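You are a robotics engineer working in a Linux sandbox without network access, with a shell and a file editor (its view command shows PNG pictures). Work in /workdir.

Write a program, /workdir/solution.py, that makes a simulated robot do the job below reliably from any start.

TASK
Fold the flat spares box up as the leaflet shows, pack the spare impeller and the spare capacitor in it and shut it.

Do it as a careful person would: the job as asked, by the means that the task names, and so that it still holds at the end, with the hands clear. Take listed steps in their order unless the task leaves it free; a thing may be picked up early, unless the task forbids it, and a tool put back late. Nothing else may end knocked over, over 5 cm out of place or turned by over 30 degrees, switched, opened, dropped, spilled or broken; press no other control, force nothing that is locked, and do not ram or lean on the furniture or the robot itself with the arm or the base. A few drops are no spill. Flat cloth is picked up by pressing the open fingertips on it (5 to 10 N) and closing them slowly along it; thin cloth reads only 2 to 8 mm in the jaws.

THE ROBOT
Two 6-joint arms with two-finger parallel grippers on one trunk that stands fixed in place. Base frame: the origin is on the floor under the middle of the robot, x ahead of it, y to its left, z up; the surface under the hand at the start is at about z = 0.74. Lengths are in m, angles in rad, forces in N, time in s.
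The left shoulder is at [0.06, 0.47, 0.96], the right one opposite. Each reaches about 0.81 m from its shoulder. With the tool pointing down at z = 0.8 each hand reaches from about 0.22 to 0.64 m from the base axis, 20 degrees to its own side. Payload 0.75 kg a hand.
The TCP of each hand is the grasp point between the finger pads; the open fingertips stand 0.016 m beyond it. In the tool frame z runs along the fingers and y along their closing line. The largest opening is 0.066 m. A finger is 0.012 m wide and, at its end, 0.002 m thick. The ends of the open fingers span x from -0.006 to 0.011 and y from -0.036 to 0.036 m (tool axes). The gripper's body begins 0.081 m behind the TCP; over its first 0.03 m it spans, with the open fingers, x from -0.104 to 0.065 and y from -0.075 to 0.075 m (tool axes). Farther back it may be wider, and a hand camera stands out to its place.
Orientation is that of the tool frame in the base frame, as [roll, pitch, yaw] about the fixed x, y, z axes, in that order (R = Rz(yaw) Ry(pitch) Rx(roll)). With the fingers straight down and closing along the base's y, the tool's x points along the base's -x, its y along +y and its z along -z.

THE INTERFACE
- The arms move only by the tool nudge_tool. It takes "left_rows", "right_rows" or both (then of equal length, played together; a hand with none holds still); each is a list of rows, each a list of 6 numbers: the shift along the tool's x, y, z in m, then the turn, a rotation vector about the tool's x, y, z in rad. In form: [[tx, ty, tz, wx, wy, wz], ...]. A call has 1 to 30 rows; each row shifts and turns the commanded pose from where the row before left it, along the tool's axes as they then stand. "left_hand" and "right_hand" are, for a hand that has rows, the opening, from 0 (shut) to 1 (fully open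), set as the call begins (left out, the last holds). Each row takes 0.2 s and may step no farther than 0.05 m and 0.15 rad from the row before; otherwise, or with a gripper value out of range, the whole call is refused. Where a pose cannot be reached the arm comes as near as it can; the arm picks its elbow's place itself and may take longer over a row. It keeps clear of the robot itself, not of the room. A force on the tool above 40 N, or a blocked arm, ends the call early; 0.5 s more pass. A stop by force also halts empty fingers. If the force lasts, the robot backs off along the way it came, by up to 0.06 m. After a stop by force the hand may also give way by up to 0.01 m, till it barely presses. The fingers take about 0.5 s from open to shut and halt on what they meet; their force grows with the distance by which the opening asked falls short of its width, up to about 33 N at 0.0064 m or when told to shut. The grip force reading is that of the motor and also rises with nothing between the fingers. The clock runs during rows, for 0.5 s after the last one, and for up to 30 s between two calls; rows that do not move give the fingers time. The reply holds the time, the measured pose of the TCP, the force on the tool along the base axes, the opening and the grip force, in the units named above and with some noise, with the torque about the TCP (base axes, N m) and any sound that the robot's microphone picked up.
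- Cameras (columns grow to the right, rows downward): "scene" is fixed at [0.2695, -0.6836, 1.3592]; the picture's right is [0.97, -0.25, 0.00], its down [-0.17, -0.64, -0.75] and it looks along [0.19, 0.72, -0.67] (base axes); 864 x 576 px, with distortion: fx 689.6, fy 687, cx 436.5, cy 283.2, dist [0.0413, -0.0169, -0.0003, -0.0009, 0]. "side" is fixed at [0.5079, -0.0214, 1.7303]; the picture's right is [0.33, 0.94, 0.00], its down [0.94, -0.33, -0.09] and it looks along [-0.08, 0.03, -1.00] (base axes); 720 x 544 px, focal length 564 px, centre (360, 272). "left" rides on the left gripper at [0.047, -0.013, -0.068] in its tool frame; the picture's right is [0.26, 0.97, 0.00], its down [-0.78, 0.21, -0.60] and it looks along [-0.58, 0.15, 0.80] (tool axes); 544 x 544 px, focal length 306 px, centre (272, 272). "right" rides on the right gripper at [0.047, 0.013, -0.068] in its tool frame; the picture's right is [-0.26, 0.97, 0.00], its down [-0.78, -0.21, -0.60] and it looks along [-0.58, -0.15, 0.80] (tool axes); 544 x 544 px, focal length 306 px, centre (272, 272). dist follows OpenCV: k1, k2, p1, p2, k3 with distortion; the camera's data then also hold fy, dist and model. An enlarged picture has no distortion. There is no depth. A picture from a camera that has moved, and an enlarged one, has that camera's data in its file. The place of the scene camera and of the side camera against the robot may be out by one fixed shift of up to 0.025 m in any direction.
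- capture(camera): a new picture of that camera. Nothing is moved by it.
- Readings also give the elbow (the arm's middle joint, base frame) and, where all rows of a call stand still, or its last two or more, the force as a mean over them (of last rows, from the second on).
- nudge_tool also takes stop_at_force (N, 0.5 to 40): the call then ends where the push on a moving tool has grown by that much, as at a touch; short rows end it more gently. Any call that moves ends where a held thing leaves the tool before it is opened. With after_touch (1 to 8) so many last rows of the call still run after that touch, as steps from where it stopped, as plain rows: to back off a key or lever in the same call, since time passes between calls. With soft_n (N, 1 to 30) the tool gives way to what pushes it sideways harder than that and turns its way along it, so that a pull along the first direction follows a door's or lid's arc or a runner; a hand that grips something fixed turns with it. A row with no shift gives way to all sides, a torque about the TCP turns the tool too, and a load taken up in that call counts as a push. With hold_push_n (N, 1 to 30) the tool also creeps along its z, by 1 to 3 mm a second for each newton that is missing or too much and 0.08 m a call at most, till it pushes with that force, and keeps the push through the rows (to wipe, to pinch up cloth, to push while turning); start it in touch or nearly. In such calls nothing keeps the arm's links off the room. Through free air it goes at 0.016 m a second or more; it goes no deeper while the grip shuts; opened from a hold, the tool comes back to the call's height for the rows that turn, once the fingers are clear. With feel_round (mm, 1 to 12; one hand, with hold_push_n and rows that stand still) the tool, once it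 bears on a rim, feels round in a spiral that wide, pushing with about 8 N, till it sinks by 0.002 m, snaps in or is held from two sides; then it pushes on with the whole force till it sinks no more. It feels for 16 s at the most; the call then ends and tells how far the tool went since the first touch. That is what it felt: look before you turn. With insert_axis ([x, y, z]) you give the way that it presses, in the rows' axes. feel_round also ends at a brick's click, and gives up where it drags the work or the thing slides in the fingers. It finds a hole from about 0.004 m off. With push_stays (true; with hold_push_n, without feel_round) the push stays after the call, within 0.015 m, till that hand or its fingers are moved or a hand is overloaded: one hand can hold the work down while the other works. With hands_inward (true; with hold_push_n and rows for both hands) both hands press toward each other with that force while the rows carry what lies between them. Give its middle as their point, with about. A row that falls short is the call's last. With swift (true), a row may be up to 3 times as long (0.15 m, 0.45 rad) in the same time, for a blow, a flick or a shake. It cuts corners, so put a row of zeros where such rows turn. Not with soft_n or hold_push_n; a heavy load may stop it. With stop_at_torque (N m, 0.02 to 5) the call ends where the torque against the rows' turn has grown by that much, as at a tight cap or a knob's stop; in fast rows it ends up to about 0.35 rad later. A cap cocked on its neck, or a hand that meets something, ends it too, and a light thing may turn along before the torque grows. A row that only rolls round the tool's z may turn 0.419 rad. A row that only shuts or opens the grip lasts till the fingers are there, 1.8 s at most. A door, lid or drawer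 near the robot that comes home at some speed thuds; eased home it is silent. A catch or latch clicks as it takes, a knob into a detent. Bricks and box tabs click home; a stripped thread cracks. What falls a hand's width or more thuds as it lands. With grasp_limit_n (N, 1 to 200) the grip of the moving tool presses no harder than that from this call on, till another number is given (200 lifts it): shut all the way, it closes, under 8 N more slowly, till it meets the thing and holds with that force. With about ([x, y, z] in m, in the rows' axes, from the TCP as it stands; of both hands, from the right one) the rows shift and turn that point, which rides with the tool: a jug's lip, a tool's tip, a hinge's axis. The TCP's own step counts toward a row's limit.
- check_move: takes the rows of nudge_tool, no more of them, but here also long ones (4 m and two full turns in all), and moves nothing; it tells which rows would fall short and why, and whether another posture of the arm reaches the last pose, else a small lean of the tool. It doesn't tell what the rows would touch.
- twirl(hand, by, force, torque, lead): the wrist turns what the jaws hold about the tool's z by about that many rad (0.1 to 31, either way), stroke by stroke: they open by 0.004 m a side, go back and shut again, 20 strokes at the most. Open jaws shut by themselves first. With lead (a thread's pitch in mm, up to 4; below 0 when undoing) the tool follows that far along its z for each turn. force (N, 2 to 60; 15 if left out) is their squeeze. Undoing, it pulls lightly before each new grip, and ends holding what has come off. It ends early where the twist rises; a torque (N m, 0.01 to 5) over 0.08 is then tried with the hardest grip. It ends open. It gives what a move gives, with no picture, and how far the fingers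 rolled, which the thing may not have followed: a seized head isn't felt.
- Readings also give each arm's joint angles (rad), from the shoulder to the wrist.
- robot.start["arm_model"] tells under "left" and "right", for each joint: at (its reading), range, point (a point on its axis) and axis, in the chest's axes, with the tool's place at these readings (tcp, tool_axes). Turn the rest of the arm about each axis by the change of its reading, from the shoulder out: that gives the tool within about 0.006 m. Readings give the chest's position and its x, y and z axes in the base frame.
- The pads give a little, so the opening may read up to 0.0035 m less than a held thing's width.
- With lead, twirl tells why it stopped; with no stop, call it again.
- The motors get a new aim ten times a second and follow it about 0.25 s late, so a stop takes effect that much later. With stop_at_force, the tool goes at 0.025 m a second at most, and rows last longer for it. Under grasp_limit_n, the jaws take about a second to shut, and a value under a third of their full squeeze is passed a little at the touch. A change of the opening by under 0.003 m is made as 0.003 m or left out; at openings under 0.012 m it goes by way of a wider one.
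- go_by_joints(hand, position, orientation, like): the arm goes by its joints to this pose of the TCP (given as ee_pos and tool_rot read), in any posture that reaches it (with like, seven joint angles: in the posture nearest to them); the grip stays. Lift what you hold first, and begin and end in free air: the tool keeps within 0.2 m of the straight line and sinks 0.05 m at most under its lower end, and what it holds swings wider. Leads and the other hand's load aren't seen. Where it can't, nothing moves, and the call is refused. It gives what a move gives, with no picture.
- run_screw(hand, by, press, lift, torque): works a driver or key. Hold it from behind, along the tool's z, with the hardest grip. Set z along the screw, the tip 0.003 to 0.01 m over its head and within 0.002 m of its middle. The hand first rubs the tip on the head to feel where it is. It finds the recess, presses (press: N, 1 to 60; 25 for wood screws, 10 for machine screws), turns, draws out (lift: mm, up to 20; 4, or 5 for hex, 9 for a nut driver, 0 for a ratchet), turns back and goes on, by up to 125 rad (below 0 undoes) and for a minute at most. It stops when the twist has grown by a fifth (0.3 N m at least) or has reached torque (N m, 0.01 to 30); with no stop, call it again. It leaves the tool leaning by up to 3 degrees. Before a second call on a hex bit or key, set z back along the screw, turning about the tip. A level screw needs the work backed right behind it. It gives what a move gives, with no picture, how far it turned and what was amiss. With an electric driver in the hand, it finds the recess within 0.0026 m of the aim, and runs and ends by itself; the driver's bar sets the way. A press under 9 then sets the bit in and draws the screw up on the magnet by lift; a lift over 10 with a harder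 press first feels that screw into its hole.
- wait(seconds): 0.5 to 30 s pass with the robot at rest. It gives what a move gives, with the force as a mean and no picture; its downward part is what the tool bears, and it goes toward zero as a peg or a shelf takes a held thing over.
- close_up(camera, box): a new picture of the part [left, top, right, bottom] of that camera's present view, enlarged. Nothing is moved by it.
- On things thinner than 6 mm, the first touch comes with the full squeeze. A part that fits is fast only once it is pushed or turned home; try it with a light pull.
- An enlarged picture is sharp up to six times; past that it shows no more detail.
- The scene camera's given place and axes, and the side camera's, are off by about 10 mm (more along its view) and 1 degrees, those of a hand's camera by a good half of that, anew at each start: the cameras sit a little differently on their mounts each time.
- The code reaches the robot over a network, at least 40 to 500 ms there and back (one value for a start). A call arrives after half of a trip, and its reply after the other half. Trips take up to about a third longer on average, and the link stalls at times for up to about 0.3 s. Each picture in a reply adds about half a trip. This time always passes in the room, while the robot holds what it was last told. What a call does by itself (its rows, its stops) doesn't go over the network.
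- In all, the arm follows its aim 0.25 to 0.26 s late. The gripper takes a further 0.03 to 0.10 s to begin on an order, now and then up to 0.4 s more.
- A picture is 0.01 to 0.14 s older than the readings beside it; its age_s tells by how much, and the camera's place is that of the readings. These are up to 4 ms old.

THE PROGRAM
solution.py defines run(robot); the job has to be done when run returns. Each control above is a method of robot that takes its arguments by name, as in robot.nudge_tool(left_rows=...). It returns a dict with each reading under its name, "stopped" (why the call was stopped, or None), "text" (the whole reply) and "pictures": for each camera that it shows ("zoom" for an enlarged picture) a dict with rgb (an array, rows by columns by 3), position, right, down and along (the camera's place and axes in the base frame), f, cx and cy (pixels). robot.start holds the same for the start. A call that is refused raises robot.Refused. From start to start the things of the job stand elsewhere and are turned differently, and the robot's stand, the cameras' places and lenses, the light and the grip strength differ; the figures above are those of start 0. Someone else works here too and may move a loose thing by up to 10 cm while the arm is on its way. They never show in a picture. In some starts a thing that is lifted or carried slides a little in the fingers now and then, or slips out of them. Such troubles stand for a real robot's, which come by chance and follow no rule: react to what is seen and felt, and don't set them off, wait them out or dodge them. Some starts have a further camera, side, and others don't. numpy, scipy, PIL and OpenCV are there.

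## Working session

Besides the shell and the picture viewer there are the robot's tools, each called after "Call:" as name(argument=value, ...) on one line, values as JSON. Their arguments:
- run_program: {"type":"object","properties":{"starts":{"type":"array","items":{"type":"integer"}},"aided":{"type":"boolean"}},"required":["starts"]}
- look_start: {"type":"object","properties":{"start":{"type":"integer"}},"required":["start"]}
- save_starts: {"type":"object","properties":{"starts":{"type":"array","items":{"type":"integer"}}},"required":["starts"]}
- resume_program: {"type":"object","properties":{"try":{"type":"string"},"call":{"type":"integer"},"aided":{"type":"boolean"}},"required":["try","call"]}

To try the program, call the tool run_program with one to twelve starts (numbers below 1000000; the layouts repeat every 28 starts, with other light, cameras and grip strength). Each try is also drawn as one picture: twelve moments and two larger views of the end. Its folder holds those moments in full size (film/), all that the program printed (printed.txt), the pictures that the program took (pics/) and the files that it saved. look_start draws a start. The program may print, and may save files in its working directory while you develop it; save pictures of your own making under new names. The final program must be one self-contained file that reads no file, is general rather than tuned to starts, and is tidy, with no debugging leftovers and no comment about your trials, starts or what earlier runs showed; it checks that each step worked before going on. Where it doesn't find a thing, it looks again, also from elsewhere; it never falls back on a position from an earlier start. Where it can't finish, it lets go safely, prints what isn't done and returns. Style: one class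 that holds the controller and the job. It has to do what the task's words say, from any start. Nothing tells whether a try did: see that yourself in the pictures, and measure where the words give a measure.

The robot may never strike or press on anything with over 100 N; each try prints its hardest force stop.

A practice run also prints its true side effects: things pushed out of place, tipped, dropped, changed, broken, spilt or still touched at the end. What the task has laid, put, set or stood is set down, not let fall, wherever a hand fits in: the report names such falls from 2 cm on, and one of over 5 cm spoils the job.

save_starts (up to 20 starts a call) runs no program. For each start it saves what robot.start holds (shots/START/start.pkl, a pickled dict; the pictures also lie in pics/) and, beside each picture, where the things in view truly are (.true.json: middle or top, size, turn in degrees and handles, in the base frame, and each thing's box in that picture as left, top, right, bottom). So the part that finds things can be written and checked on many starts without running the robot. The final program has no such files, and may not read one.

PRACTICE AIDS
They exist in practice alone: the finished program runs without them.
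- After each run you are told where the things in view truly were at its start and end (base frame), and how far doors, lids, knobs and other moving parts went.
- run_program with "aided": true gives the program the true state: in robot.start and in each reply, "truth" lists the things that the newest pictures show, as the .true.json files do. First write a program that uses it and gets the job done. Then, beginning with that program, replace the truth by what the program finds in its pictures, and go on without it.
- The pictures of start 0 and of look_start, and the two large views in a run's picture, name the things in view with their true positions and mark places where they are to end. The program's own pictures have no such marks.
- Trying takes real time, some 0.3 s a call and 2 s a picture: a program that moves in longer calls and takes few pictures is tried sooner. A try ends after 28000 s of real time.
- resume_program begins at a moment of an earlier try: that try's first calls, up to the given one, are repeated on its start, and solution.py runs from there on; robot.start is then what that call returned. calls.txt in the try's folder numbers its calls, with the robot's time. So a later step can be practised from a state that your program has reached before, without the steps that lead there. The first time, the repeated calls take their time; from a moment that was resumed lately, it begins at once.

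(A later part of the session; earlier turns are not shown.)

```bash
cd /workdir/new; cat f0_geometry.py f1_motion.py
```

```text
"""Fold the flat spares box, pack the impeller and the capacitor in it and shut it.

Lengths are in mm, forces in N, joint angles in rad and all other angles in degrees.
The job is laid out in the box frame: its origin lies under the middle of the bottom,
y points to the lid, z up and x away from the robot.
"""
import re
from collections import namedtuple
from contextlib import suppress
from itertools import product

import cv2
import numpy as np
from scipy.spatial.transform import Rotation

HANDS = ('left', 'right')
X, Y, Z = np.eye(3)
MIRROR = np.diag([1., -1., 1.])
TABLE = 740.

# The right arm; the left one is its mirror image.
SHOULDER = np.array([60., -470., 960.])
UPPER_ARM, CRANK, FOREARM, HAND = np.hypot(300, 60), np.arctan2(60, 300), 300., 200.
JOINT_STIFFNESS = np.array([200e3, 285e3, 400e3, 70e3, 300e3, 19e3])
JOINT_RANGE = np.array([[-1.5, -1., .66, -2.9, .3, -2.8], [1.5, 1.19, 2.45, 2.9, 2.1, 2.8]])
OPEN = 66.

# A fingertip in the tool frame: its end, its two corners along x and its thickness.
TIP_Z, TIP_X, TIP_THICKNESS = 16., (-1.5, 8.3), 2.3

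# The rig's errors, and their spread: each arm's joint offsets, each camera's turn and shift.
RIG = {'left': slice(0, 12), 'right': slice(12, 24), 'scene': slice(24, 30), 'side': slice(30, 36)}
RIG_SPREAD = np.r_[np.tile(np.repeat([.02, .04, .005, .8], 3), 2), np.tile(np.repeat([.02, 15.], 3), 2)]

# Poses of the right hand, mirrored for the left, that show the rig's errors: place, heading, tilts about x and y.
SURVEY = (340, -140, 250, 90, 0, 15)
CALIBRATION = ((400, 20, 130, 330, 40, 20), (340, 0, 100, 60, -20, -30), (380, -180, 160, 90, 30, 30),
               (360, -180, 130, 180, -30, -20), (320, -180, 160, 120, 40, -10), (420, -40, 100, 210, 30, 20),
               (420, -120, 130, 270, 20, -20), (380, -20, 100, 300, -20, -30))
ASIDE = (330, -340, 230, 90, 0, 0)

# The blank. A panel is (parent, point on its crease, direction away from the crease, outline).
CARD = 2.9
SIDE_X, SIDE_EDGE, EAR_Y, EAR_EDGE, WING_X = 96.5, 144., 73.3, 142.3, 92.1
FRONT_Y, TOP_Y, INNER_Y, INNER_EDGE = -76.7, -123.7, -130.4, -175.6
BACK_Y, LID_Y, FLAP_Y, FLAP_EDGE = 76.5, 123.4, 266.5, 305.
CENTRE_PANELS = {
    'base': (None, None, None, [(SIDE_X, FRONT_Y), (SIDE_X, BACK_Y)]),
    'front': ('base', (0, FRONT_Y), (0, -1), [(98, TOP_Y), (98, FRONT_Y)]),
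    'top': ('front', (0, TOP_Y), (0, -1), [(94, INNER_Y), (94, TOP_Y)]),
    'inner': ('top', (0, INNER_Y), (0, -1), [(91.2, INNER_EDGE), (94, INNER_Y)]),
    'back': ('base', (0, BACK_Y), (0, 1), [(96.7, BACK_Y), (96.7, LID_Y)]),
    'lid': ('back', (0, LID_Y), (0, 1), [(92.8, LID_Y), (92.8, FLAP_Y)]),
    'flap': ('lid', (0, FLAP_Y), (0, 1), [(87.4, FLAP_Y), (76, FLAP_EDGE)])}
PAIRED_PANELS = {
    'side': ('base', (SIDE_X, 0), (1, 0), [(SIDE_X, -EAR_Y), (SIDE_EDGE, -EAR_Y), (SIDE_EDGE, EAR_Y), (SIDE_X, EAR_Y)]),
    'front ear': ('side', (0, -EAR_Y), (0, -1),
                  [(100.4, -133), (132.2, -133), (142.2, -113), (142.2, -EAR_Y), (100.4, -EAR_Y)]),
    'back ear': ('side', (0, EAR_Y), (0, 1),
                 [(100.4, EAR_Y), (142.2, EAR_Y), (142.2, 108.4), (132, 127.6), (100.4, 127.6)]),
    'wing': ('lid', (WING_X, 0), (1, 0),
             [(92.8, 128.6), (99.3, 130.3), (110.5, 140.1), (121.8, 154.9), (131.4, 172), (131.4, 243.7), (92.8, 259.5)]),
    'tab': ('inner', None, None, [(38, -178.5), (69.5, -178.5), (70.6, INNER_EDGE), (37, INNER_EDGE)])}
NEAR, FAR = -1, 1
# The middle and the top of the double front wall, and the width of the lid's wings.
WALL_Y, WALL_TOP, WING = -73.4, 50., 39.3
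# The crease angles to which the front wall and the lid spring back when they have not caught.
FRONT_SPRUNG = {'front': 52., 'top': 54., 'inner': 63.}
LID_SPRUNG = {'back': 53., 'lid': 48., 'flap': 50.}

# A spare: the heights between which it fills its footprint, the limits of that area, its radius, the height
# of the fingertips that grip it, the least and the most that the jaws then read, and its place along the box's x.
Spare = namedtuple('Spare', 'heights areas radius depth widths slot')
SPARES = {'impeller': Spare((10., 14.), (3200, 7600), 52., 15., (30, 41), 25.),
          'capacitor': Spare((1., 17.), (380, 1500), 24., 6., (16, 44), 57.)}
# The part of the bench that is searched for them, and the places to look down from, on the right and mirrored.
BENCH = np.array([[200, -680], [840, 680]])
LOOKOUTS = ((520, -330), (400, -450), (380, -60), (620, -220), (560, -520), (320, -260))

# Card against the bench, as a step in the logarithm of red over blue.
CARD_STEP = 0.36


def unit(vector):
    return np.asarray(vector, float) / np.linalg.norm(vector)


def spin(vector):
    """The rotation matrix of a rotation vector."""
    return Rotation.from_rotvec(vector).as_matrix()


def unspin(rotation):
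    return Rotation.from_matrix(rotation).as_rotvec()


def turn(axis, degrees):
    return spin(np.asarray(axis, float) * np.radians(degrees))


def about_y(angle):
    return np.array([[np.cos(angle), 0, np.sin(angle)], [0, 1, 0], [-np.sin(angle), 0, np.cos(angle)]])


def about_z(angle):
    return np.array([[np.cos(angle), -np.sin(angle), 0], [np.sin(angle), np.cos(angle), 0], [0, 0, 1]])


def down(heading, lean=0.):
    """The tool pointing down, its closing line at this heading, its tips leaning toward its own x."""
    closing = about_z(np.radians(heading)) @ X
    return np.column_stack([np.cross(closing, -Z), closing, -Z]) @ about_y(np.radians(lean))


def forward(hand, q):
    """Place and rotation of the tool at these joint angles."""
    forearm = about_z(q[0]) @ about_y(q[1] + q[2])
    rotation = forearm @ about_z(q[3]) @ about_y(q[4]) @ about_z(q[5])
    place = (SHOULDER + about_z(q[0]) @ about_y(q[1] + CRANK) @ Z * UPPER_ARM
             + forearm @ Z * FOREARM + rotation @ Z * HAND)
    return (MIRROR @ place, MIRROR @ rotation @ MIRROR) if hand == 'left' else (place, rotation)


def inverse(hand, place, rotation, near=None):
    """Joint angles for a tool pose: with the wrist bent down, or else nearest to the given ones."""
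    if hand == 'left':
        place, rotation = MIRROR @ place, MIRROR @ rotation @ MIRROR
    wrist = place - rotation @ Z * HAND - SHOULDER
    reach = np.linalg.norm(wrist)
    if reach >= UPPER_ARM + FOREARM:
        raise RuntimeError(f'the {hand} hand cannot reach far enough')
    pan, slope = np.arctan2(wrist[1], wrist[0]), np.arctan2(np.hypot(*wrist[:2]), wrist[2])
    upper = slope - np.arccos((UPPER_ARM ** 2 + reach ** 2 - FOREARM ** 2) / (2 * UPPER_ARM * reach))
    lower = slope + np.arccos((FOREARM ** 2 + reach ** 2 - UPPER_ARM ** 2) / (2 * FOREARM * reach))
    rest = (about_z(pan) @ about_y(lower)).T @ rotation
    both = [np.array([pan, upper - CRANK, lower - upper + CRANK, np.arctan2(s * rest[1, 2], s * rest[0, 2]),
                      s * np.arccos(np.clip(rest[2, 2], -1, 1)), np.arctan2(s * rest[2, 1], -s * rest[2, 0])])
            for s in (1, -1)]
    if near is None:
        return both[0]
    return min((q + 2 * np.pi * np.round((near - q) / (2 * np.pi)) for q in both), key=lambda q: np.abs(q - near).sum())


def list_panels():
    """All panels, parents first; those that come in pairs are named (kind, NEAR or FAR)."""
    panels = {name: (*crease, np.array(half + [(-x, y) for x, y in half[::-1]], float))
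              for name, (*crease, half) in CENTRE_PANELS.items()}
    for side in (NEAR, FAR):
        for kind, (parent, point, away, outline) in PAIRED_PANELS.items():
            flip = np.array([side, 1.])
            panels[kind, side] = ((parent, side) if parent in PAIRED_PANELS else parent,
                                  point and flip * point, away and flip * away, flip * outline)
    return panels


PANELS = list_panels()


def fold(angles):
    """For each panel the rotation and shift that take it from the flat blank to these crease angles."""
    placed = {}
    for name, (parent, point, away, _) in PANELS.items():
        rotation, shift = placed[parent] if parent else (np.eye(3), np.zeros(3))
        if angles.get(name):
            pivot, bend = np.r_[point, CARD / 2], turn([away[1], -away[0], 0], angles[name])
            rotation, shift = rotation @ bend, shift + rotation @ (pivot - bend @ pivot)
        placed[name] = rotation, shift
    return placed


def sample_edges():
    """Points every 5 mm along the panels' edges, in pairs for the two faces: panel, place, direction."""
    rows = []
    for index, (*_, outline) in enumerate(PANELS.values()):
        for a, b in zip(outline, np.roll(outline, -1, 0)):
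            count = int(np.linalg.norm(b - a) / 5)
            rows += [(index, *(a + (b - a) * (k + .5) / count), z, *unit(b - a), 0)
                     for k in range(count) for z in (0, CARD)]
    rows = np.array(rows)
    return rows[:, 0].astype(int), rows[:, 1:4], rows[:, 4:]


EDGE_PANEL, EDGE_POINT, EDGE_DIRECTION = sample_edges()


def edges(angles):
    """The edge samples and their directions at these crease angles."""
    rotations, shifts = (np.array(part)[EDGE_PANEL] for part in zip(*fold(angles).values()))
    return np.einsum('nij,nj->ni', rotations, EDGE_POINT) + shifts, np.einsum('nij,nj->ni', rotations, EDGE_DIRECTION)


def slabs(angles):
    """The corners of each panel at these crease angles."""
    return [np.array([(x, y, z) for z in (0, CARD) for x, y in PANELS[name][3]]) @ rotation.T + shift
            for name, (rotation, shift) in fold(angles).items()]


def finger_edges(gap):
    """Points on the outlines of the fingers in the tool frame, their directions and points further in."""
    points, directions = [], []
    for side in (1, -1):
        inner, outer = side * gap / 2, side * (gap / 2 + TIP_THICKNESS)
        for start, direction, steps in (((TIP_X[0], inner), (-.347, side * .093, -1), np.linspace(2, 35, 12)),
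                                        ((TIP_X[1], outer), (.208, side * .416, -1), np.linspace(2, 35, 12)),
                                        ((TIP_X[1], inner), (-1, 0, 0), np.linspace(1.2, 8.6, 10))):
            points += [np.r_[start, TIP_Z] + step * np.array(direction) for step in steps]
            directions += [unit(direction)] * len(steps)
    points = np.array(points)
    inside = np.c_[0 * points[:, 0], np.sign(points[:, 1]) * (gap / 2 + 1.75 + (TIP_Z - points[:, 2]) / 4), points[:, 2] - 3]
    return points, np.array(directions), inside


def project(picture, points):
    """Pixels of points that are given in the frame of the picture's camera."""
    depth = np.maximum(points[..., 2], 1.)
    a, b = points[..., 0] / depth, points[..., 1] / depth
    if picture.get('dist') is not None:
        k1, k2, p1, p2, k3 = picture['dist']
        r = np.minimum(a * a + b * b, 1.5)
        gain = 1 + k1 * r + k2 * r ** 2 + k3 * r ** 3
        a, b = a * gain + 2 * p1 * a * b + p2 * (r + 2 * a * a), b * gain + p1 * (r + 2 * b * b) + 2 * p2 * a * b
    return np.stack([picture['cx'] - .5 + picture['f'] * a, picture['cy'] - .5 + picture.get('fy', picture['f']) * b], -1)


def across(picture, points, directions):
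    """Unit normals, in the picture, of edges through these points."""
    along = project(picture, points + .1 * directions) - project(picture, points)
    return np.c_[-along[:, 1], along[:, 0]] / (np.linalg.norm(along, axis=1, keepdims=True) + 1e-12)


def sample(image, pixels):
    """Values of a one-channel image between its pixels; 0 outside it."""
    flat = pixels.reshape(-1, 2).astype('f4')
    grid = np.vstack([flat, np.zeros((-len(flat) % 1024 + 1024, 2), 'f4')]).reshape(-1, 1024, 2)
    return cv2.remap(image, grid, None, cv2.INTER_LINEAR).ravel()[:len(flat)].reshape(pixels.shape[:-1])


def falling_edges(image, pixels, normals, width):
    """Where the image falls most steeply along each normal, within so many pixels, and by how much."""
    steps = np.arange(-width - 1, width + 1.1, .5)
    values = sample(image, pixels[:, None] + steps[:, None] * normals[:, None])
    fall, steps = values[:, :-4] - values[:, 4:], steps[2:-2]
    best = np.argmax(fall * np.exp(-.3 * (steps / width) ** 2), 1)
    peak = fall[np.arange(len(best)), best]
    weight = np.clip(fall - .6 * peak[:, None], 0, None) * (np.abs(steps - steps[best, None]) < 2)
    return pixels + normals * ((weight * steps).sum(1) / (weight.sum(1) + 1e-9))[:, None], peak


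def silhouette(picture, bodies):
    """A mask of convex bodies whose corners are given in the camera's frame."""
    mask, nearest = np.zeros(picture['rgb'].shape[:2], 'u1'), 15.
    for corners in bodies:
        ahead, behind = corners[corners[:, 2] >= nearest], corners[corners[:, 2] < nearest]
        if len(ahead):
            part = (ahead[:, None, 2:] - nearest) / (ahead[:, None, 2:] - behind[:, 2:])
            cut = (ahead[:, None] + (behind - ahead[:, None]) * part).reshape(-1, 3)
            pixels = np.clip(project(picture, np.vstack([ahead, cut])), -1e5, 1e5)
            cv2.fillConvexPoly(mask, cv2.convexHull(np.round(pixels * 16).astype('i4')), 1, shift=4)
    return mask.astype('f4')


class BoxPacker:
    """Calibrates the arms on the blank, tracks the box in the cameras and does the job."""

    def __init__(self, robot):
        self.robot, self.reply = robot, robot.start
        self.cameras = [name for name in RIG if name in HANDS or name in robot.start['pictures']]
        self.rig, self.rig_weight = np.zeros(36), np.diag(RIG_SPREAD ** -2)
        # The box frame is left-handed when the lid lies on the right, so that one plan serves both ways.
        self.origin, self.axes, self.angles, self.table = np.array([420., -60., TABLE]), np.eye(3), {}, TABLE
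        self.front, self.rear, self.handed = 'right', 'left', np.eye(3)
        self.tip = {hand: self.fingertip() for hand in HANDS}
        self.joints, self.command, self.trailing, self.force = {}, {}, {}, {}
        self.asked, self.last_seen = {hand: OPEN for hand in HANDS}, {}

    # ------------------------------------------------------------------ moving

    def call(self, control, **arguments):
        reply = getattr(self.robot, control)(**arguments)
        if 'left_ee_pos' in reply:
            self.reply = reply
        return reply

    def gap(self, hand):
        return self.reply[hand + '_finger_gap'] * 1000

    def push(self, hand):
        """The force on the tool, in the box frame."""
        return self.axes.T @ self.reply[hand + '_force']

    def reading(self, hand):
        """The pose of the tool as the robot reads it."""
        return (np.array(self.reply[hand + '_ee_pos']) * 1000,
                Rotation.from_euler('xyz', self.reply[hand + '_tool_rot']).as_matrix())

    def read_joints(self, hand):
        return inverse(hand, *self.reading(hand), np.delete(self.reply[hand + '_joint angles'], 2))

    @staticmethod
    def fingertip(y=0., x=sum(TIP_X) / 2):
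        """A point at the end of the fingers, in the tool frame."""
        return np.array([x, y, TIP_Z])

    def pose(self, hand, q):
        """The true place of the hand's working tip and the rotation of its tool, in the box frame."""
        place, rotation = forward(hand, q + self.rig[RIG[hand]][:6])
        rotation = self.axes.T @ rotation @ self.handed
        return self.axes.T @ (place - self.origin) + rotation @ self.tip[hand], rotation

    def aim(self, hand):
        return self.pose(hand, self.joints[hand])

    def place(self, hand):
        """Where the working tip has got to."""
        return self.pose(hand, self.read_joints(hand))[0]

    def solve(self, hand, place, rotation, near=None):
        """The joint readings at which the working tip truly has this pose."""
        offsets = self.rig[RIG[hand]][:6]
        return inverse(hand, self.origin + self.axes @ (place - rotation @ self.tip[hand]),
                       self.axes @ rotation @ self.handed, None if near is None else near + offsets) - offsets

    def reaches(self, hand, place, rotation):
        """Whether the arm gets to this pose with its joints well inside their ranges."""
        try:
            q = self.solve(hand, place, rotation)
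        except RuntimeError:
            return False
        return (JOINT_RANGE[0] < q).all() and (q < JOINT_RANGE[1]).all()

    def from_bench(self, place, rotation):
        """A pose in the robot's base frame, in the box frame."""
        return self.axes.T @ (place - self.origin), self.axes.T @ rotation @ self.handed

    def restart(self, hand, q=None):
        """Set the robot's command to known joint angles; by default to where the arm stands."""
        q = self.read_joints(hand) if q is None else q
        place, rotation = forward(hand, q)
        self.call('go_by_joints', hand=hand, position=(place / 1000).tolist(),
                  orientation=Rotation.from_matrix(rotation).as_euler('xyz').tolist(), like=np.insert(q, 2, 0).tolist())
        self.joints[hand], self.command[hand] = q, (place, rotation)
        self.trailing[hand], self.force[hand] = np.zeros(6), np.zeros(3)

    def lead(self, hand, q, force):
        """The pose to command so that the soft arm comes to q and pushes with this force."""
        self.trailing[hand] = np.clip(self.trailing[hand] + (q - self.joints[hand]) / .002, -1, 1)
        self.joints[hand], self.force[hand] = q, force
        place, rotation = forward('right', q)
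        outward = about_z(q[0]) @ X
        wrist = (place - rotation @ Z * HAND - SHOULDER) @ outward / 1000
        overhang = rotation @ Z @ outward * HAND / 1000
        sag = np.array([0, 55 * wrist + 20 * overhang - 2.5, 5.3, -1.5, 1, 0]) / 1000
        friction = np.array([3, 4.5 + 35 * wrist, 9.3, 2.5, 6.2, 3.2]) / 1000
        levers = (np.array([forward(hand, q + step)[0] for step in np.eye(6) * 1e-5]) - forward(hand, q)[0]) / 1e-5
        return forward(hand, q + self.trailing[hand] * friction - sag + levers @ self.axes @ force / JOINT_STIFFNESS)

    def rows_along(self, paths):
        """The rows that take the hands along their paths, and for each row the step that it belongs to."""
        rows, owners = {hand: [] for hand in paths}, []
        for index, steps in enumerate(zip(*paths.values())):
            shifts = {}
            for hand, (q, force) in zip(paths, steps):
                (place, rotation), goal = self.command[hand], self.lead(hand, q, force)
                shifts[hand] = rotation.T @ (goal[0] - place) / 1000, unspin(rotation.T @ goal[1])
                self.command[hand] = goal
            parts = 1 + int(max(max(np.linalg.norm(v) / .049, np.linalg.norm(w) / .148) for v, w in shifts.values()))
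            owners += [index] * parts
            for hand, (v, w) in shifts.items():
                rows[hand] += [(np.r_[spin(w * k / parts).T @ v, w] / parts).tolist() for k in range(parts)]
        return rows, owners

    def follow(self, paths, gaps, **options):
        """Run equally long paths of (joint angles, force). Returns whether they ran to their end.

        Card that slides out from between open fingers stops the robot as a lost load would; the paths then go on.
        """
        rows, owners = self.rows_along(paths)
        self.asked.update(gaps)
        openings = {hand + '_hand': gap / OPEN for hand, gap in gaps.items()}
        for first in range(0, len(owners), 30):
            reply = self.call('nudge_tool', **{hand + '_rows': r[first:first + 30] for hand, r in rows.items()}, **openings, **options)
            if reply['stopped'] or 'out of reach' in reply['text']:
                for hand in HANDS:
                    self.restart(hand)
                lost = re.search(r'row (\d+) \((\w+) hand\): the held thing left', reply['stopped'] or '')
                if not lost or self.asked[lost[2]] == 0:
                    return False
                done = owners[min(first + int(lost[1]), len(owners) - 1)]
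                return self.follow({hand: path[done:] for hand, path in paths.items()}, gaps, **options)
        return True

    def move(self, goals, gaps=None, step=25., stay=0, **options):
        """Move working tips in straight lines through their goals, each (place, rotation, force).

        What is None or left out of a goal is kept. The force is what the tip exerts on top of holding its place.
        """
        count = max(map(len, goals.values()))
        now = {hand: (*self.aim(hand), self.force[hand]) for hand in goals}
        near, paths = dict(self.joints), {hand: [] for hand in goals}
        for k in range(count):
            ahead = {hand: [old if new is None else np.asarray(new, float)
                            for old, new in zip(now[hand], (*way[min(k, len(way) - 1)], None, None, None))]
                     for hand, way in goals.items()}
            turns = {hand: unspin(now[hand][1].T @ ahead[hand][1]) for hand in goals}
            parts = 1 + int(max(max(np.linalg.norm(ahead[hand][0] - now[hand][0]) / step,
                                    np.linalg.norm(turns[hand]) / .14) for hand in goals))
            for hand in goals:
                (place, rotation, force), (end, _, end_force) = now[hand], ahead[hand]
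                for part in np.arange(1, parts + 1) / parts:
                    near[hand] = self.solve(hand, place + (end - place) * part, rotation @ spin(turns[hand] * part), near[hand])
                    paths[hand].append((near[hand], force + (end_force - force) * part))
            now = ahead
        return self.follow({hand: path + path[-1:] * stay for hand, path in paths.items()}, gaps or {}, **options)

    def go(self, hand, *goals, gap=None, **options):
        """The same for one hand."""
        return self.move({hand: goals or [()]}, None if gap is None else {hand: gap}, **options)

    def swing(self, goals, gaps=None):
        """Go through free air by the joints, to a (place, rotation) for each hand."""
        self.swing_joints({hand: self.solve(hand, np.asarray(place, float), rotation)
                           for hand, (place, rotation) in goals.items()}, gaps)

    def swing_joints(self, ends, gaps=None):
        parts = 1 + int(max(np.max(np.abs(q - self.joints[hand]) / [.08, .08, .1, .14, .14, .14]) for hand, q in ends.items()))
        paths = {hand: [(step, np.zeros(3)) for step in np.linspace(self.joints[hand], q, parts + 1)[1:]]
                 for hand, q in ends.items()}
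        if not self.follow(paths, gaps or {}):
            raise RuntimeError('an arm was stopped on its way')

    @staticmethod
    def posture(x, y, z, heading, about_x, about_y):
        """Joint angles, the same for either arm, of a pose of the right hand over the bench."""
        return inverse('right', np.array([x, y, TABLE + z]), turn(X, about_x) @ turn(Y, about_y) @ down(heading))
```

```bash
cd /workdir/new; cat f5_lid.py f7_job.py f9_run.py
```

```text
    # ------------------------------------------------------------------ folding the back and the lid

    def grip_front_wall(self):
        hand = self.front
        self.tip[hand] = self.fingertip()
        for _ in range(3):
            self.approach({hand: ((0, WALL_Y, 90), down(90))}, {hand: 44})
            self.go(hand, ((0, WALL_Y, 22),))
            self.go(hand, gap=0, stay=3)
            if 6.5 < self.gap(hand) < 11:
                return
            self.go(hand, (), ((0, WALL_Y, 90),), gap=44)
        raise RuntimeError('the front wall could not be gripped')

    def fold_back_ears(self):
        self.hold_down(self.front, (0, WALL_Y), down(0, 35), 12, height=WALL_TOP)
        self.fold_ears(self.rear, 1)
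        self.rise(self.front, 40)
        self.park(self.rear)

    def crease_back_wall(self):
        """Pin the back wall and tip the tray up, so that the lid afterwards stands clear of the bench."""
        hand, pin, hinge = self.front, self.rear, np.array([0, BACK_Y, CARD / 2])
        self.grip_front_wall()
        self.carry(hand, 395, -100)
        self.hold_down(pin, (0, BACK_Y + 13), down(180, 38), 16, gap=0)
        place, rotation = self.aim(hand)

        def at(angle):
            return hinge + turn(X, -angle) @ (place - hinge), turn(X, -angle) @ rotation

        self.go(hand, *map(at, range(8, 33, 8)), step=10, stay=8)
        self.go(hand, *map(at, (26, 20)), step=10)
        self.move({hand: [at(16), at(8), at(0)], pin: [(self.aim(pin)[0] + (0, 10, 70) * np.array(k), None, (0, 0, 0)) for k in (.2, .6, 1)]}, step=12)
        self.angles['back'] = 13.
        self.swing({pin: ((0, 330, 150), turn(X, -52) @ down(90))}, {pin: OPEN})
        self.go(hand, (), (self.aim(hand)[0] + 70 * Z,), gap=30)
        self.locate({'back': 4., 'lid': 2.})

    def hold_lid(self, x, y, force):
        """Press the lid, which stands a little off the bench, flat with the front hand."""
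        hand, spot = self.front, np.array([x, y, CARD])
        rotation, shift = fold(self.angles)['lid']
        self.go(hand, (rotation @ spot + shift + 8 * Z, down(180, -36)))
        self.go(hand, (spot, None, -10 * Z), step=4)
        self.press(hand, force)

    def release_lid(self):
        place = self.aim(self.front)[0]
        self.go(self.front, (place + 3 * Z, None, (0, 0, 0)), (place + 30 * Z,), step=5)
        self.go(self.front, (place + 85 * Z,))

    def start_lid_flap(self, name):
        """Put a finger under a wing or the flap, press the lid flat and lift the finger."""
        hand, holder, fork = self.rear, self.front, turn(X, -52) @ down(90)
        if name == 'flap':
            out, hinge, hold = Y, np.array([0, FLAP_Y, 0]), (0, 200)
            way = [(27, 7), (25, 12), (20, 19), (13, 24), (6, 27), (0, 27)]
        else:
            out, hinge, hold = name[1] * X, np.array([name[1] * WING_X, 232, 0]), (name[1] * 25, 200)
            way = [(32, 7), (30, 12), (26, 17), (20, 21), (13, 24), (7, 25)]
        way = [hinge + out * outside + Z * z for outside, z in way]
        self.tip[hand], self.tip[holder] = self.fingertip(OPEN / 2), self.fingertip(x=TIP_X[1])
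        self.approach({hand: (way[0] + (0, 55, 50), fork), holder: ((*hold, 88), down(180, -36))}, {hand: OPEN, holder: OPEN},
                      {'back': 4., 'lid': 2.})
        self.go(hand, (way[0] + 50 * Y,), (way[0],), step=12)
        self.hold_lid(*hold, 20)
        self.go(hand, *[(place, None, 6 * Z - (2 + k) * out) for k, place in enumerate(way[1:])], step=4, stay=4)
        self.go(hand, (way[-1] + 28 * out, None, (0, 0, 0)), (way[-1] + 28 * out + (0, 35, 25),), (way[0] + (0, 55, 80),))
        self.release_lid()
        self.angles[name] = 45.
        self.locate({name: 20., 'back': 4.})

    def overfold_wing(self, side, angle):
        hand, holder, hinge = self.rear, self.front, np.array([side * WING_X, 228, 0])
        self.approach({hand: (hinge + (0, 30, 110), down(180, 20)), holder: ((0, 150, 88), down(180, -36))})
        self.hold_lid(0, 150, 18)
        self.overfold(hand, hinge, side * X, down(180, 20), WING, angle)
        self.release_lid()
        self.angles['wing', side] = 92.
        self.locate({('wing', side): 18., 'back': 4.})

    def fold_wings_and_flap(self):
        """The wings are creased to stand square; the flap only half way, so that it later grips the front wall."""
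        for name in (('wing', NEAR), ('wing', FAR), 'flap'):
            for _ in range(4):
                if self.angles.get('back', 0) < 6:
                    self.crease_back_wall()
                self.start_lid_flap(name)
                if self.angles[name] > 25:
                    break
            else:
                raise RuntimeError('a wing or the flap would not lift')
        for side in (NEAR, FAR):
            for more in range(3):
                self.overfold_wing(side, 157 + 4 * more)
                if self.angles['wing', side] > 87:
                    break
            else:
                raise RuntimeError('a wing would not stand')

    def shift_tray(self, *goal):
        """Slide the tray by its front wall to a place and yaw on the bench."""
        for _ in range(4):
            shift, angle = self.way_to(*goal)
            if np.linalg.norm(shift) < 12 and abs(angle) < 5:
                return
            self.grip_front_wall()
            self.carry(self.front, *goal)
            self.go(self.front, (), (self.aim(self.front)[0] + 70 * Z,), gap=30)
            self.locate()
        raise RuntimeError('the tray could not be slid into place')

    @staticmethod
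    def behind_lid(back, lid, along, force=2.):
        """The rear hand's pose against the outside of the lid, at these crease angles."""
        rotation, shift = fold({'back': back, 'lid': lid})['lid']
        clear = 16.5 * np.tan(np.radians(np.clip(62 - back - lid, 0, 58))) + 4.9 * abs(np.sin(np.radians(back + lid - 142)))
        place = rotation @ (0, along, -clear) + shift
        return np.r_[place[:2], max(place[2], 6)], down(180, 38), force * rotation[:, 2]

    def push_back_wall_up(self):
        """Hold the tray down and bring the back wall, with the lid on it, upright."""
        hand, first = self.rear, max(self.angles['back'] - 20, 8)
        start = self.behind_lid(first, 0, 254, 0)
        outside = start[0] + 65 * Y + 3 * Z
        self.tip[hand] = self.fingertip()
        self.swing({hand: (outside + (0, 20, 80), start[1])}, {hand: OPEN})
        self.hold_down(self.front, (0, WALL_Y), down(180, -45), 16, height=WALL_TOP)
        self.go(hand, (outside,), start)
        self.go(hand, *[self.behind_lid(back, 0, 250) for back in np.linspace(first, 90, 10)[1:]], step=15)

    def raise_back_wall(self):
        self.push_back_wall_up()
        self.call('wait', seconds=2)
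        self.go(self.rear, *[self.behind_lid(back, 0, 250, 0) for back in (75, 60, 45, 33)], ((0, 290, 95),), step=15)
        self.rise(self.front, 40)
        self.park(self.rear)
        self.angles.update(back=36., lid=0.)
        self.locate({'back': 8., 'lid': 4.})

    def tuck_lid_in(self):
        """Bend the lid over the tray, steer its flap in behind the front wall and press it home."""
        front, rear, fork = self.front, self.rear, turn(X, 40) @ down(90)
        self.push_back_wall_up()
        self.go(rear, *[self.behind_lid(90, *at) for at in ((10, 235), (20, 215), (30, 198), (42, 185), (55, 185))], step=10)
        self.go(front, (self.aim(front)[0] + 4 * Z, None, (0, 0, 0)), ((0, -102, 70),))
        self.go(rear, self.behind_lid(90, 65, 185, 3), step=5)
        self.tip = {front: self.fingertip(-13.), rear: self.fingertip(x=TIP_X[1])}
        self.go(front, ((0, -112, 80),), ((0, -125, 125), fork), ((0, -80, 118),), gap=26)
        self.go(front, ((0, -76, 98),), ((0, -71, 89), None, 2 * Y), step=5)
        self.go(rear, (self.aim(rear)[0] + (0, 6, 8), None, (0, 0, 0)), ((0, 90, 66),), ((0, 90, 42),),
                ((0, 77, 42), None, -2 * Y), step=10)
        self.go(front, ((0, -61, 82), None, 4 * Y), step=3)
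        miss = (self.aim(front)[0] - self.place(front)) * (Y + Z)
        self.go(front, (miss + (0, -58, 70), None, 5 * Y), (miss + (0, -61, 55), None, 5 * Y - 2 * Z), step=3, stay=3)
        self.tip[front] = self.fingertip(14.)
        self.go(front, (None, turn(X, 20) @ down(90), (0, 0, 0)), (None, down(90)), step=5)
        self.go(front, ((0, -47, WALL_TOP), None, -8 * Z), step=3, stay=3)
        self.press(front, 14)
        self.call('wait', seconds=5)
        self.go(front, (None, None, (0, 0, 0)), (self.aim(front)[0] + 15 * Z,), step=3)
        self.go(rear, ((0, 100, 45), None, (0, 0, 0)), ((0, 170, 60),), ((0, 260, 130),))
        self.go(front, ((0, -110, 100),), ((0, -160, 170),))
        self.angles.update(back=88., lid=92., flap=86.)
        self.locate({'back': 4., 'lid': 4.}, LID_SPRUNG)

    def press_lid_flush(self):
        hand, spot = self.front, np.array([0, -48., WALL_TOP])
        self.tip[hand] = self.fingertip()
        self.approach({hand: (spot + 45 * Z, down(180))}, {hand: OPEN})
        self.go(hand, (spot + 16 * Z,), (spot + 4 * Z,), step=6)
        for _ in range(8):
            proud = self.place(hand)[2] - WALL_TOP + 1.5
            if proud < .6 or self.push(hand)[2] > 22:
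                break
            self.go(hand, (self.aim(hand)[0] - Z * min(proud, 3),), step=1.5)
        self.call('wait', seconds=10)
        self.rise(hand, 60)
        self.park(hand)
        self.call('wait', seconds=8)
        self.locate({'back': 4., 'lid': 4.}, LID_SPRUNG)

    def is_shut(self, within):
        return self.angles['back'] > 82 and self.angles['back'] + self.angles['lid'] > 180 - within

    def shut_lid(self):
        for _ in range(4):
            if not self.is_shut(12):
                self.shift_tray(395, -80)
                self.tuck_lid_in()
            if self.is_shut(12):
                self.press_lid_flush()
                if self.is_shut(3):
                    return
        raise RuntimeError('the lid would not stay shut')

    # ------------------------------------------------------------------ the job

    def withdraw(self):
        """Set down what a hand still holds, open both hands and take them up and away."""
        for hand in HANDS:
            self.restart(hand)
            if self.reply[hand + '_finger_force'] > 15 and self.gap(hand) > 12:
                self.go(hand, (self.aim(hand)[0] * (X + Y) + 5 * Z,), step=4, stop_at_force=10)
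            self.let_go(hand)
        self.stand_aside()

    def run(self):
        steps = [('finding the blank', self.find_blank), ('making room for it', self.make_room),
                 ('folding the sides', self.fold_sides), ('folding the front ears', self.fold_front_ears),
                 ('folding the front wall', self.fold_front_wall), ('folding the back ears', self.fold_back_ears),
                 ('folding the wings and the flap', self.fold_wings_and_flap), ('raising the back wall', self.raise_back_wall),
                 ('packing the spares', self.pack_spares), ('shutting the lid', self.shut_lid)]
        try:
            while steps:
                steps[0][1]()
                steps.pop(0)
            self.stand_aside()
            print('The box is folded, packed and shut.')
        except (RuntimeError, self.robot.Refused) as trouble:
            print(f'Stopped: {trouble}. Not done: {", ".join(name for name, _ in steps)}.')
            with suppress(RuntimeError, self.robot.Refused):
                self.withdraw()


def run(robot):
    BoxPacker(robot).run()
```

```bash
cd /workdir/new; cat f2_sight.py f3_hands.py
```

```text
    # ------------------------------------------------------------------ seeing

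    def camera(self, view):
        """The true place and axes (right, down, along) of the camera that took a view."""
        errors, (place, axes) = self.rig[RIG[view['camera']]], view['mount']
        place, axes = place + errors[-3:], spin(errors[-6:-3]) @ axes
        if view['camera'] in HANDS:
            tool, rotation = forward(view['camera'], view['joints'] + errors[:6])
            place, axes = tool + rotation @ place, rotation @ axes
        return place + view['slack'][3:], spin(view['slack'][:3]) @ axes

    def to_camera(self, view):
        """The rotation and shift from the box frame to the camera's."""
        place, axes = self.camera(view)
        return axes.T @ self.axes, axes.T @ (self.origin - place)

    def as_view(self, camera, picture):
        """A picture with its camera's given mount, on the tool or in the room."""
        u, _, v = np.linalg.svd(np.column_stack([picture['right'], picture['down'], picture['along']]))
        view = dict(picture, camera=camera, slack=np.zeros(6), mount=(np.array(picture['position']) * 1000, u @ v))
        if camera in HANDS:
            place, rotation = self.reading(camera)
            view.update(joints=self.read_joints(camera), mount=(rotation.T @ (view['mount'][0] - place), rotation.T @ u @ v))
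        return view

    def view(self, camera, whole=False):
        """A new view; a fixed camera zooms in on the box. What is too dark to judge, as the robot, is masked."""
        if camera in HANDS or whole:
            picture = self.call('capture', camera=camera)['pictures'][camera]
        else:
            first = self.as_view(camera, self.robot.start['pictures'][camera])
            rotation, shift = self.to_camera(first)
            pixels = project(first, np.vstack(slabs(self.angles)) @ rotation.T + shift)
            margin, size = 40 * first['f'] / shift[2], first['rgb'].shape[1::-1]
            window = np.r_[np.clip(pixels.min(0) - margin, 0, np.subtract(size, 40)), np.clip(pixels.max(0) + margin, 40, size)]
            picture = self.call('close_up', camera=camera, box=window.astype(int).tolist())['pictures']['zoom']
        return self.with_maps(self.as_view(camera, picture))

    def with_maps(self, view):
        rgb = cv2.GaussianBlur(view['rgb'].astype('f4'), (0, 0), .8)
        view['light'], view['warmth'] = rgb.mean(2), np.log((rgb[..., 0] + 8) / (rgb[..., 2] + 8))
        inside = self.box_mask(view) > 0
        inside |= inside.sum() < 500
        card = view['warmth'] > np.percentile(view['warmth'][inside], 85) - CARD_STEP / 2
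        lit = card | (view['light'] > .45 * np.percentile(view['light'][card & inside], 60))
        lit = cv2.morphologyEx(lit.astype('f4'), cv2.MORPH_CLOSE, np.ones((13, 13), 'u1'))
        view['usable'] = cv2.erode(lit, np.ones((5, 5), 'u1'), borderValue=0)
        return view

    def box_mask(self, view):
        rotation, shift = self.to_camera(view)
        return silhouette(view, [corners @ rotation.T + shift for corners in slabs(self.angles)])

    def outline(self, view):
        """The edge samples that should show against the bench: index, pixel, outward normal, pixels per mm."""
        rotation, shift = self.to_camera(view)
        points, directions = edges(self.angles)
        points, directions = points @ rotation.T + shift, directions @ rotation.T
        mask, pixels, normals = self.box_mask(view), project(view, points), across(view, points, directions)
        contrast = sample(mask, pixels - 1.3 * normals) - sample(mask, pixels + 1.3 * normals)
        normals *= np.sign(contrast)[:, None]
        scale = view['f'] / np.maximum(points[:, 2], 25)
        seen = (np.abs(contrast) > .55) & (points[:, 2] > 25) & (sample(1 - mask, pixels + normals * 2) > .5)
        seen &= np.abs((directions * points).sum(1)) < .95 * np.linalg.norm(points, axis=1)
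        for distance in (3, 6):
            seen &= sample(mask, pixels + normals * scale[:, None] * distance) < .5
        lower_is_outer = ((pixels[::2] - pixels[1::2]) * (normals[::2] + normals[1::2])).sum(1) > 0
        both = seen[::2] & seen[1::2]
        seen[::2] &= ~both | lower_is_outer
        seen[1::2] &= ~both | ~lower_is_outer
        index = np.flatnonzero(seen)
        return index, pixels[index], normals[index], scale[index]

    @staticmethod
    def contrast(view, inner, outer):
        """How well pairs of pixels look like card and bench, from -0.3 for no step to 0.7."""
        step = np.clip((sample(view['warmth'], inner) - sample(view['warmth'], outer)) / CARD_STEP, 0, 1)
        return (step - .3) * sample(view['usable'], inner) * sample(view['usable'], outer)

    def search(self, views, reach, sweep, pitch):
        """Slide the box up to reach and turn it up to sweep, to where its outline fits the views best."""
        steps = np.arange(-(reach // pitch), reach // pitch + 1) * pitch
        shifts = np.stack(np.meshgrid(steps, steps, [0.]), -1).reshape(-1, 1, 3)
        yaws = np.linspace(-sweep, sweep, 2 * int(2.6 * sweep / pitch) + 1)
        middle, scores = edges(self.angles)[0].mean(0) * (X + Y), np.zeros((len(yaws), len(shifts)))
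        for view in views:
            index, _, normals, _ = (part[::2 if pitch < 6 else 3] for part in self.outline(view))
            rotation, shift = self.to_camera(view)
            points = edges(self.angles)[0][index] - middle
            outward = np.c_[normals, 0 * index] @ rotation * max(.8 * pitch, 2.)
            places = ((middle + shifts) @ rotation.T + shift).astype('f4')
            for k, yaw in enumerate(yaws):
                inner, outer = (project(view, ((points + side * outward) @ (rotation @ turn(Z, yaw)).T).astype('f4') + places)
                                for side in (-1, 1))
                scores[k] += self.contrast(view, inner, outer).sum(1)
        scores -= (shifts[:, 0] ** 2).sum(1) / reach ** 2 + (yaws[:, None] / sweep) ** 2
        k, j = np.unravel_index(scores.argmax(), scores.shape)
        self.origin = self.origin + self.axes @ (middle + shifts[j, 0] - turn(Z, yaws[k]) @ middle)
        self.axes = self.axes @ turn(Z, yaws[k])

    def search_angle(self, views, name, spread):
        """Set one crease to the angle, near the expected one, at which the outline fits best."""
        expected, scores = self.angles.get(name, 0.), {}
        for change in np.linspace(-2.5 * spread, 2.5 * spread, 2 * int(2.5 * spread / 3) + 1):
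            self.angles[name] = expected + change
            scores[expected + change] = -(change / spread) ** 2
            for view in views:
                _, pixels, normals, scale = self.outline(view)
                step = normals * scale[:, None] * 1.5
                scores[expected + change] += self.contrast(view, pixels - step, pixels + step).sum()
        self.angles[name] = max(scores, key=scores.get)

    def match(self, view, width):
        """The outline's samples that have an edge of card near by: index, that edge's pixel, normal."""
        index, pixels, normals, _ = self.outline(view)
        usable = sample(view['usable'], pixels[:, None] + np.linspace(-width - 1, width + 1, 7)[:, None] * normals[:, None])
        usable = usable.min(1, initial=1) > .5
        targets, fall = falling_edges(view['warmth'], pixels, normals, width)
        found = usable & (fall > .16 * CARD_STEP)
        view['tested'] = usable.sum()
        return index[found], targets[found], normals[found]

    def camera_motions(self, view):
        """How the view's camera turns and shifts with each error of the rig."""
        motions, (place, axes) = np.zeros((36, 6)), self.camera(view)
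        for k in range(36)[RIG[view['camera']]]:
            self.rig[k] += 1e-5
            moved, turned = self.camera(view)
            self.rig[k] -= 1e-5
            motions[k] = np.r_[unspin(turned @ axes.T), moved - place] / 1e-5
        return motions

    def fit(self, views, spread, creases=None, slack=(.003, .7), widths=(10, 6, 4, 2.5), learn=False):
        """Fit the box's pose and the given creases, and with learn the rig too, to the edges in the views.

        spread holds the expected errors of tilt, yaw (rad), place and height; creases those of their angles;
        slack those of each single view. Returns the standard errors of the pose and of the creases.
        """
        creases = creases or {}
        origin, axes, angles, rig = self.origin, self.axes, dict(self.angles), self.rig.copy()
        first_rig = 6 + len(creases)
        first_slack = first_rig + 36
        prior = np.diag(np.r_[np.repeat(spread, [2, 1, 2, 1]), list(creases.values()), np.full(36, 1e-9),
                              np.tile(np.repeat(slack, 3), len(views))] ** -2.)
        if learn:
            prior[first_rig:first_slack, first_rig:first_slack] = self.rig_weight
        change = np.r_[np.zeros(first_slack), np.ravel([view['slack'] for view in views])]
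        for width in widths:
            matches = [self.match(view, width) for view in views]
            for _ in range(2):
                weight, pull = prior.copy(), prior @ change
                points = edges(self.angles)[0]
                bends = [(edges({**self.angles, name: self.angles.get(name, 0) + .01})[0] - points) / .01 for name in creases]
                for k, (view, (index, targets, normals)) in enumerate(zip(views, matches)):
                    place, camera_axes = self.camera(view)
                    levers = points[index] @ self.axes.T
                    rays = levers + self.origin - place
                    misses = [((project(view, (rays + step) @ camera_axes) - targets) * normals).sum(1)
                              for step in (0, .01 * X, .01 * Y, .01 * Z)]
                    miss, slope = misses[0], (np.array(misses[1:]) - misses[0]).T / .01
                    rows = np.zeros((len(index), len(change)))
                    rows[:, :6] = np.c_[np.cross(levers, slope), slope]
                    for j, bend in enumerate(bends):
                        rows[:, 6 + j] = (bend[index] @ self.axes.T * slope).sum(1)
                    by_camera = -np.c_[np.cross(rays, slope), slope]
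                    rows[:, first_slack + 6 * k:][:, :6] = by_camera
                    if learn:
                        rows[:, first_rig:first_slack] = by_camera @ self.camera_motions(view).T
                    trust = 1 / (1 + (4 * miss / width) ** 2) / (width / 2) ** 2
                    weight += rows.T @ (rows * trust[:, None])
                    pull += rows.T @ (trust * miss)
                    view['fitted'] = (np.abs(miss) < 1.5).sum()
                change -= np.linalg.solve(weight, pull)
                self.axes, self.origin = spin(change[:3]) @ axes, origin + change[3:6]
                self.angles.update({name: angles.get(name, 0) + bend for name, bend in zip(creases, change[6:])})
                self.rig = rig + change[first_rig:first_slack]
                for view, own in zip(views, change[first_slack:].reshape(-1, 6)):
                    view['slack'] = own.copy()
        errors = np.linalg.inv(weight)
        if learn:
            self.rig_weight = np.linalg.inv(errors[first_rig:first_slack, first_rig:first_slack])
        return np.sqrt(np.diag(errors))[:first_rig]

    def fit_mount(self, view):
        """The turn and shift of a hand's camera on its mount, from how it sees the open fingers."""
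        shade = -np.log(view['light'] + 25)
        points, directions, inside = finger_edges(self.gap(view['camera']))
        place, axes = view['mount']
        normals = across(view, (points - place) @ axes, directions @ axes)
        normals *= np.sign(((project(view, (points - place) @ axes) - project(view, (inside - place) @ axes)) * normals).sum(1))[:, None]

        def pixels(error):
            return project(view, (points - place - error[3:]) @ spin(error[:3]) @ axes)

        steps = np.arange(-18., 18.1)
        shifts = np.stack(np.meshgrid(steps, steps, steps[::2]), -1).reshape(-1, 1, 3) @ axes.T
        tried, soft = project(view, (points - place - shifts) @ axes), cv2.GaussianBlur(shade, (0, 0), 1.3)
        shown = sample(np.ones_like(shade), tried + 6) * sample(np.ones_like(shade), tried - 6)
        scores = (np.clip(sample(soft, tried - 3 * normals) - sample(soft, tried + 3 * normals), -.2, .5) * shown).sum(1)
        error, prior = np.r_[0, 0, 0, shifts[scores.argmax(), 0]], np.diag(np.repeat([.006, 6.], 3) ** -2.)
        for width in (10, 6, 4, 3):
            targets, fall = falling_edges(shade, pixels(error), normals, width)
            found = (fall > .12) & (sample(np.ones_like(shade), targets + width + 2) * sample(np.ones_like(shade), targets - width - 2) > .9)
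            for _ in range(3):
                misses = [((pixels(error + step) - targets) * normals).sum(1)[found] for step in (np.zeros(6), *np.eye(6) * 1e-5)]
                rows, trust = (np.array(misses[1:]) - misses[0]).T / 1e-5, 1 / (1 + (4 * misses[0] / width) ** 2)
                error = error - np.linalg.solve(rows.T @ (rows * trust[:, None]) + prior, rows.T @ (trust * misses[0]) + prior @ error)
        return error

    def calibrate(self, views, reach):
        """Learn the rig's errors from views of the flat blank, after lining each view up by itself."""
        origin, axes = self.origin, self.axes
        for view in views:
            place, camera_axes = self.camera(view)
            self.search([view], reach, reach / 5, 3.)
            back = axes @ self.axes.T
            view['slack'] = np.r_[unspin(back), origin + back @ (place - self.origin) - place]
            self.origin, self.axes = origin, axes
            self.fit([view], (1e-6,) * 4, slack=(.05, 20.), widths=(14, 10, 7, 5, 3))
        good = [view for view in views if view['fitted'] > max(35, .7 * view['tested'])]
        if any(sum(view['camera'] == hand for view in good) < 3 for hand in HANDS):
            return False
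        self.fit(good, (1e-4, .2, 50., 2.), widths=(4, 4, 3, 2.5), learn=True)
        return self.fits(good) and max(np.linalg.norm(view['slack'][3:]) for view in good) < 3

    @staticmethod
    def fits(views):
        return sum(view['fitted'] for view in views) > max(50, .7 * sum(view['tested'] for view in views))

    def survey(self):
        """Views from all cameras, with the hands high over the bench."""
        self.swing_joints({hand: self.posture(*SURVEY) for hand in HANDS}, {hand: OPEN for hand in HANDS})
        return [self.view(camera, whole=True) for camera in self.cameras]

    def find_blank(self):
        """Find the flat blank, learn the rig's errors on it and see which hand stands at which end."""
        for hand in HANDS:
            self.restart(hand)
        for _ in range(3):
            self.rig, self.rig_weight = np.zeros(36), np.diag(RIG_SPREAD ** -2)
            self.origin, self.axes = np.array([420., -60., TABLE]), np.eye(3)
            views = self.survey()
            self.search(views, 220., 180., 12.)
            self.search(views, 18., 5., 3.)
            views = [view for view in views if view['camera'] in HANDS]
            for hand, other in (HANDS, HANDS[::-1]):
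                self.swing_joints({hand: self.posture(*SURVEY), other: self.posture(*ASIDE)})
                for pose in CALIBRATION:
                    self.swing_joints({hand: self.posture(*pose)})
                    views.append(self.view(hand))
                self.rig[RIG[hand]][6:] = np.median([self.fit_mount(view) for view in views[-5:]], 0)
                self.swing_joints({hand: self.posture(*ASIDE)})
            self.swing_joints({hand: self.posture(*ASIDE) for hand in HANDS})
            if self.calibrate(views + [self.view(camera) for camera in self.cameras if camera not in HANDS], 42.):
                break
        else:
            raise RuntimeError('the flat blank was not found')
        self.table = self.origin[2]
        if self.axes[1, 1] < 0:
            self.axes = self.axes @ np.diag([-1., 1., 1.])
            self.front, self.rear, self.handed = 'left', 'right', MIRROR

    def track(self, views, creases, reach):
        """Update the box's pose and the named creases from views, or leave all as it was if they do not fit."""
        before = self.origin, self.axes, dict(self.angles)
        if reach > 30:
            self.search(views, reach, 30., 10.)
        self.search(views, 16., 5., 2.5)
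        for name, spread in creases.items():
            if spread > 4:
                self.search_angle(views, name, spread)
        errors = self.fit(views, (.005, .03, 5., 1.), {name: min(spread, 5.) for name, spread in creases.items()})
        if not self.fits(views) or errors[2] > .008 or errors[3:5].max() > 1.3:
            self.origin, self.axes, self.angles = before
            return False
        self.origin[2] = self.table
        self.axes = spin(np.cross(self.axes[:, 2], Z)) @ self.axes
        return True

    def track_either(self, views, creases, otherwise, reach):
        """Track the box as it is expected and, if other crease angles are given, as those; keep the better fit."""
        start, fits = (self.origin, self.axes, self.angles), []
        for angles in ({}, otherwise) if otherwise else ({},):
            self.origin, self.axes, self.angles = *start[:2], {**start[2], **angles}
            for view in views:
                view['slack'] = np.zeros(6)
            if self.track(views, {**creases, **dict.fromkeys(angles, 9.)}, reach):
                fits.append((sum(3 * view['fitted'] - 2 * view['tested'] for view in views), (self.origin, self.axes, self.angles)))
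        self.origin, self.axes, self.angles = max(fits, key=lambda fit: fit[0])[1] if fits else start
        return bool(fits)

    def locate(self, creases=None, otherwise=None, retreat=True):
        """Look for the box where it is expected, then farther off, then, if the hands may leave, from above.

        creases names the angles to be measured, each with its expected error; otherwise gives the angles
        at which they stand if the last step failed. Returns whether the box was seen from where the hands were.
        """
        creases = {**{name: 2. for name, angle in self.angles.items() if angle}, **(creases or {})}
        if self.track_either([self.view(camera) for camera in self.cameras], creases, otherwise, 0):
            return True
        if self.track_either([self.view(camera, whole=True) for camera in self.cameras], creases, otherwise, 120.):
            return True
        if not retreat:
            return False
        self.move({hand: [(self.aim(hand)[0] * (X + Y) + Z * max(130, self.aim(hand)[0][2]),)] for hand in HANDS})
        views = self.survey()
        for reach, doubt in ((0, 1), (120., 1), (120., 4)):
            if self.track_either(views, {name: min(doubt * spread, 30) for name, spread in creases.items()}, otherwise, reach):
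                return False
        raise RuntimeError('the box is not where or as it should be')
    # ------------------------------------------------------------------ small skills

    def approach(self, goals, gaps=None, creases=None):
        """Bring hands to poses over the box, and aim again after a fresh look."""
        for _ in range(3):
            self.swing(goals, gaps)
            if self.locate(creases) and all(np.linalg.norm(self.aim(hand)[0] - place) < 15 for hand, (place, _) in goals.items()):
                return
        raise RuntimeError('the box could not be seen from the working pose')

    def park(self, hand):
        self.swing({hand: ((-60, 300, 170), down(0, -10)) if hand == self.rear else ((-60, -230, 170), down(180, -10))})

    def rise(self, hand, height=80., gap=None):
        """Take the force off a hand and lift it straight up."""
        place = self.aim(hand)[0]
        self.go(hand, (place + 4 * Z, None, (0, 0, 0)), (place + height * Z,), gap=gap)

    def press(self, hand, force):
        """Trim the downward push of a hand that rests on the box."""
        for _ in range(3):
            missing = force - (self.push(hand)[2] - 4)
            if abs(missing) < 3:
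                return
            self.go(hand, (None, None, self.force[hand] - Z * np.clip(missing, -8, 9)))

    def hold_down(self, hand, spot, rotation, force, gap=OPEN, height=CARD, look=True):
        """Pin the box to the bench with both open fingertips."""
        self.tip[hand] = self.fingertip(x=TIP_X[int(rotation[2, 0] < 0)])
        (self.approach if look else self.swing)({hand: ((*spot, max(85, height + 45)), rotation)}, {hand: gap})
        self.go(hand, ((*spot, height + 9), rotation))
        self.go(hand, ((*spot, height), rotation, -7 * Z), step=3)
        self.press(hand, force)

    def way_to(self, x, y, yaw=0.):
        """The shift and turn, in the box frame, that bring the box to this place and yaw on the bench."""
        square = self.axes.T @ self.handed @ turn(Z, yaw)
        return (self.axes.T @ (self.handed @ [x, y, self.table] - self.origin),
                np.degrees(np.arctan2(square[1, 0], square[0, 0])))

    def expect(self, shift, angle):
        """Note that the box has been moved by this much."""
        self.origin, self.axes = self.origin + self.axes @ shift, self.axes @ turn(Z, angle)

    def carry(self, hand, *goal):
        """Slide the box that the hand holds to a place on the bench."""
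        (shift, angle), (place, rotation) = self.way_to(*goal), self.aim(hand)
        if self.go(hand, *[(shift * k + turn(Z, angle * k) @ place, turn(Z, angle * k) @ rotation)
                           for k in np.linspace(0, 1, 5 + int(abs(angle) / 8))[1:]], step=12):
            self.expect(shift, angle)

    def holds_card(self, hand):
        return .8 < self.gap(hand) < 4.5
```

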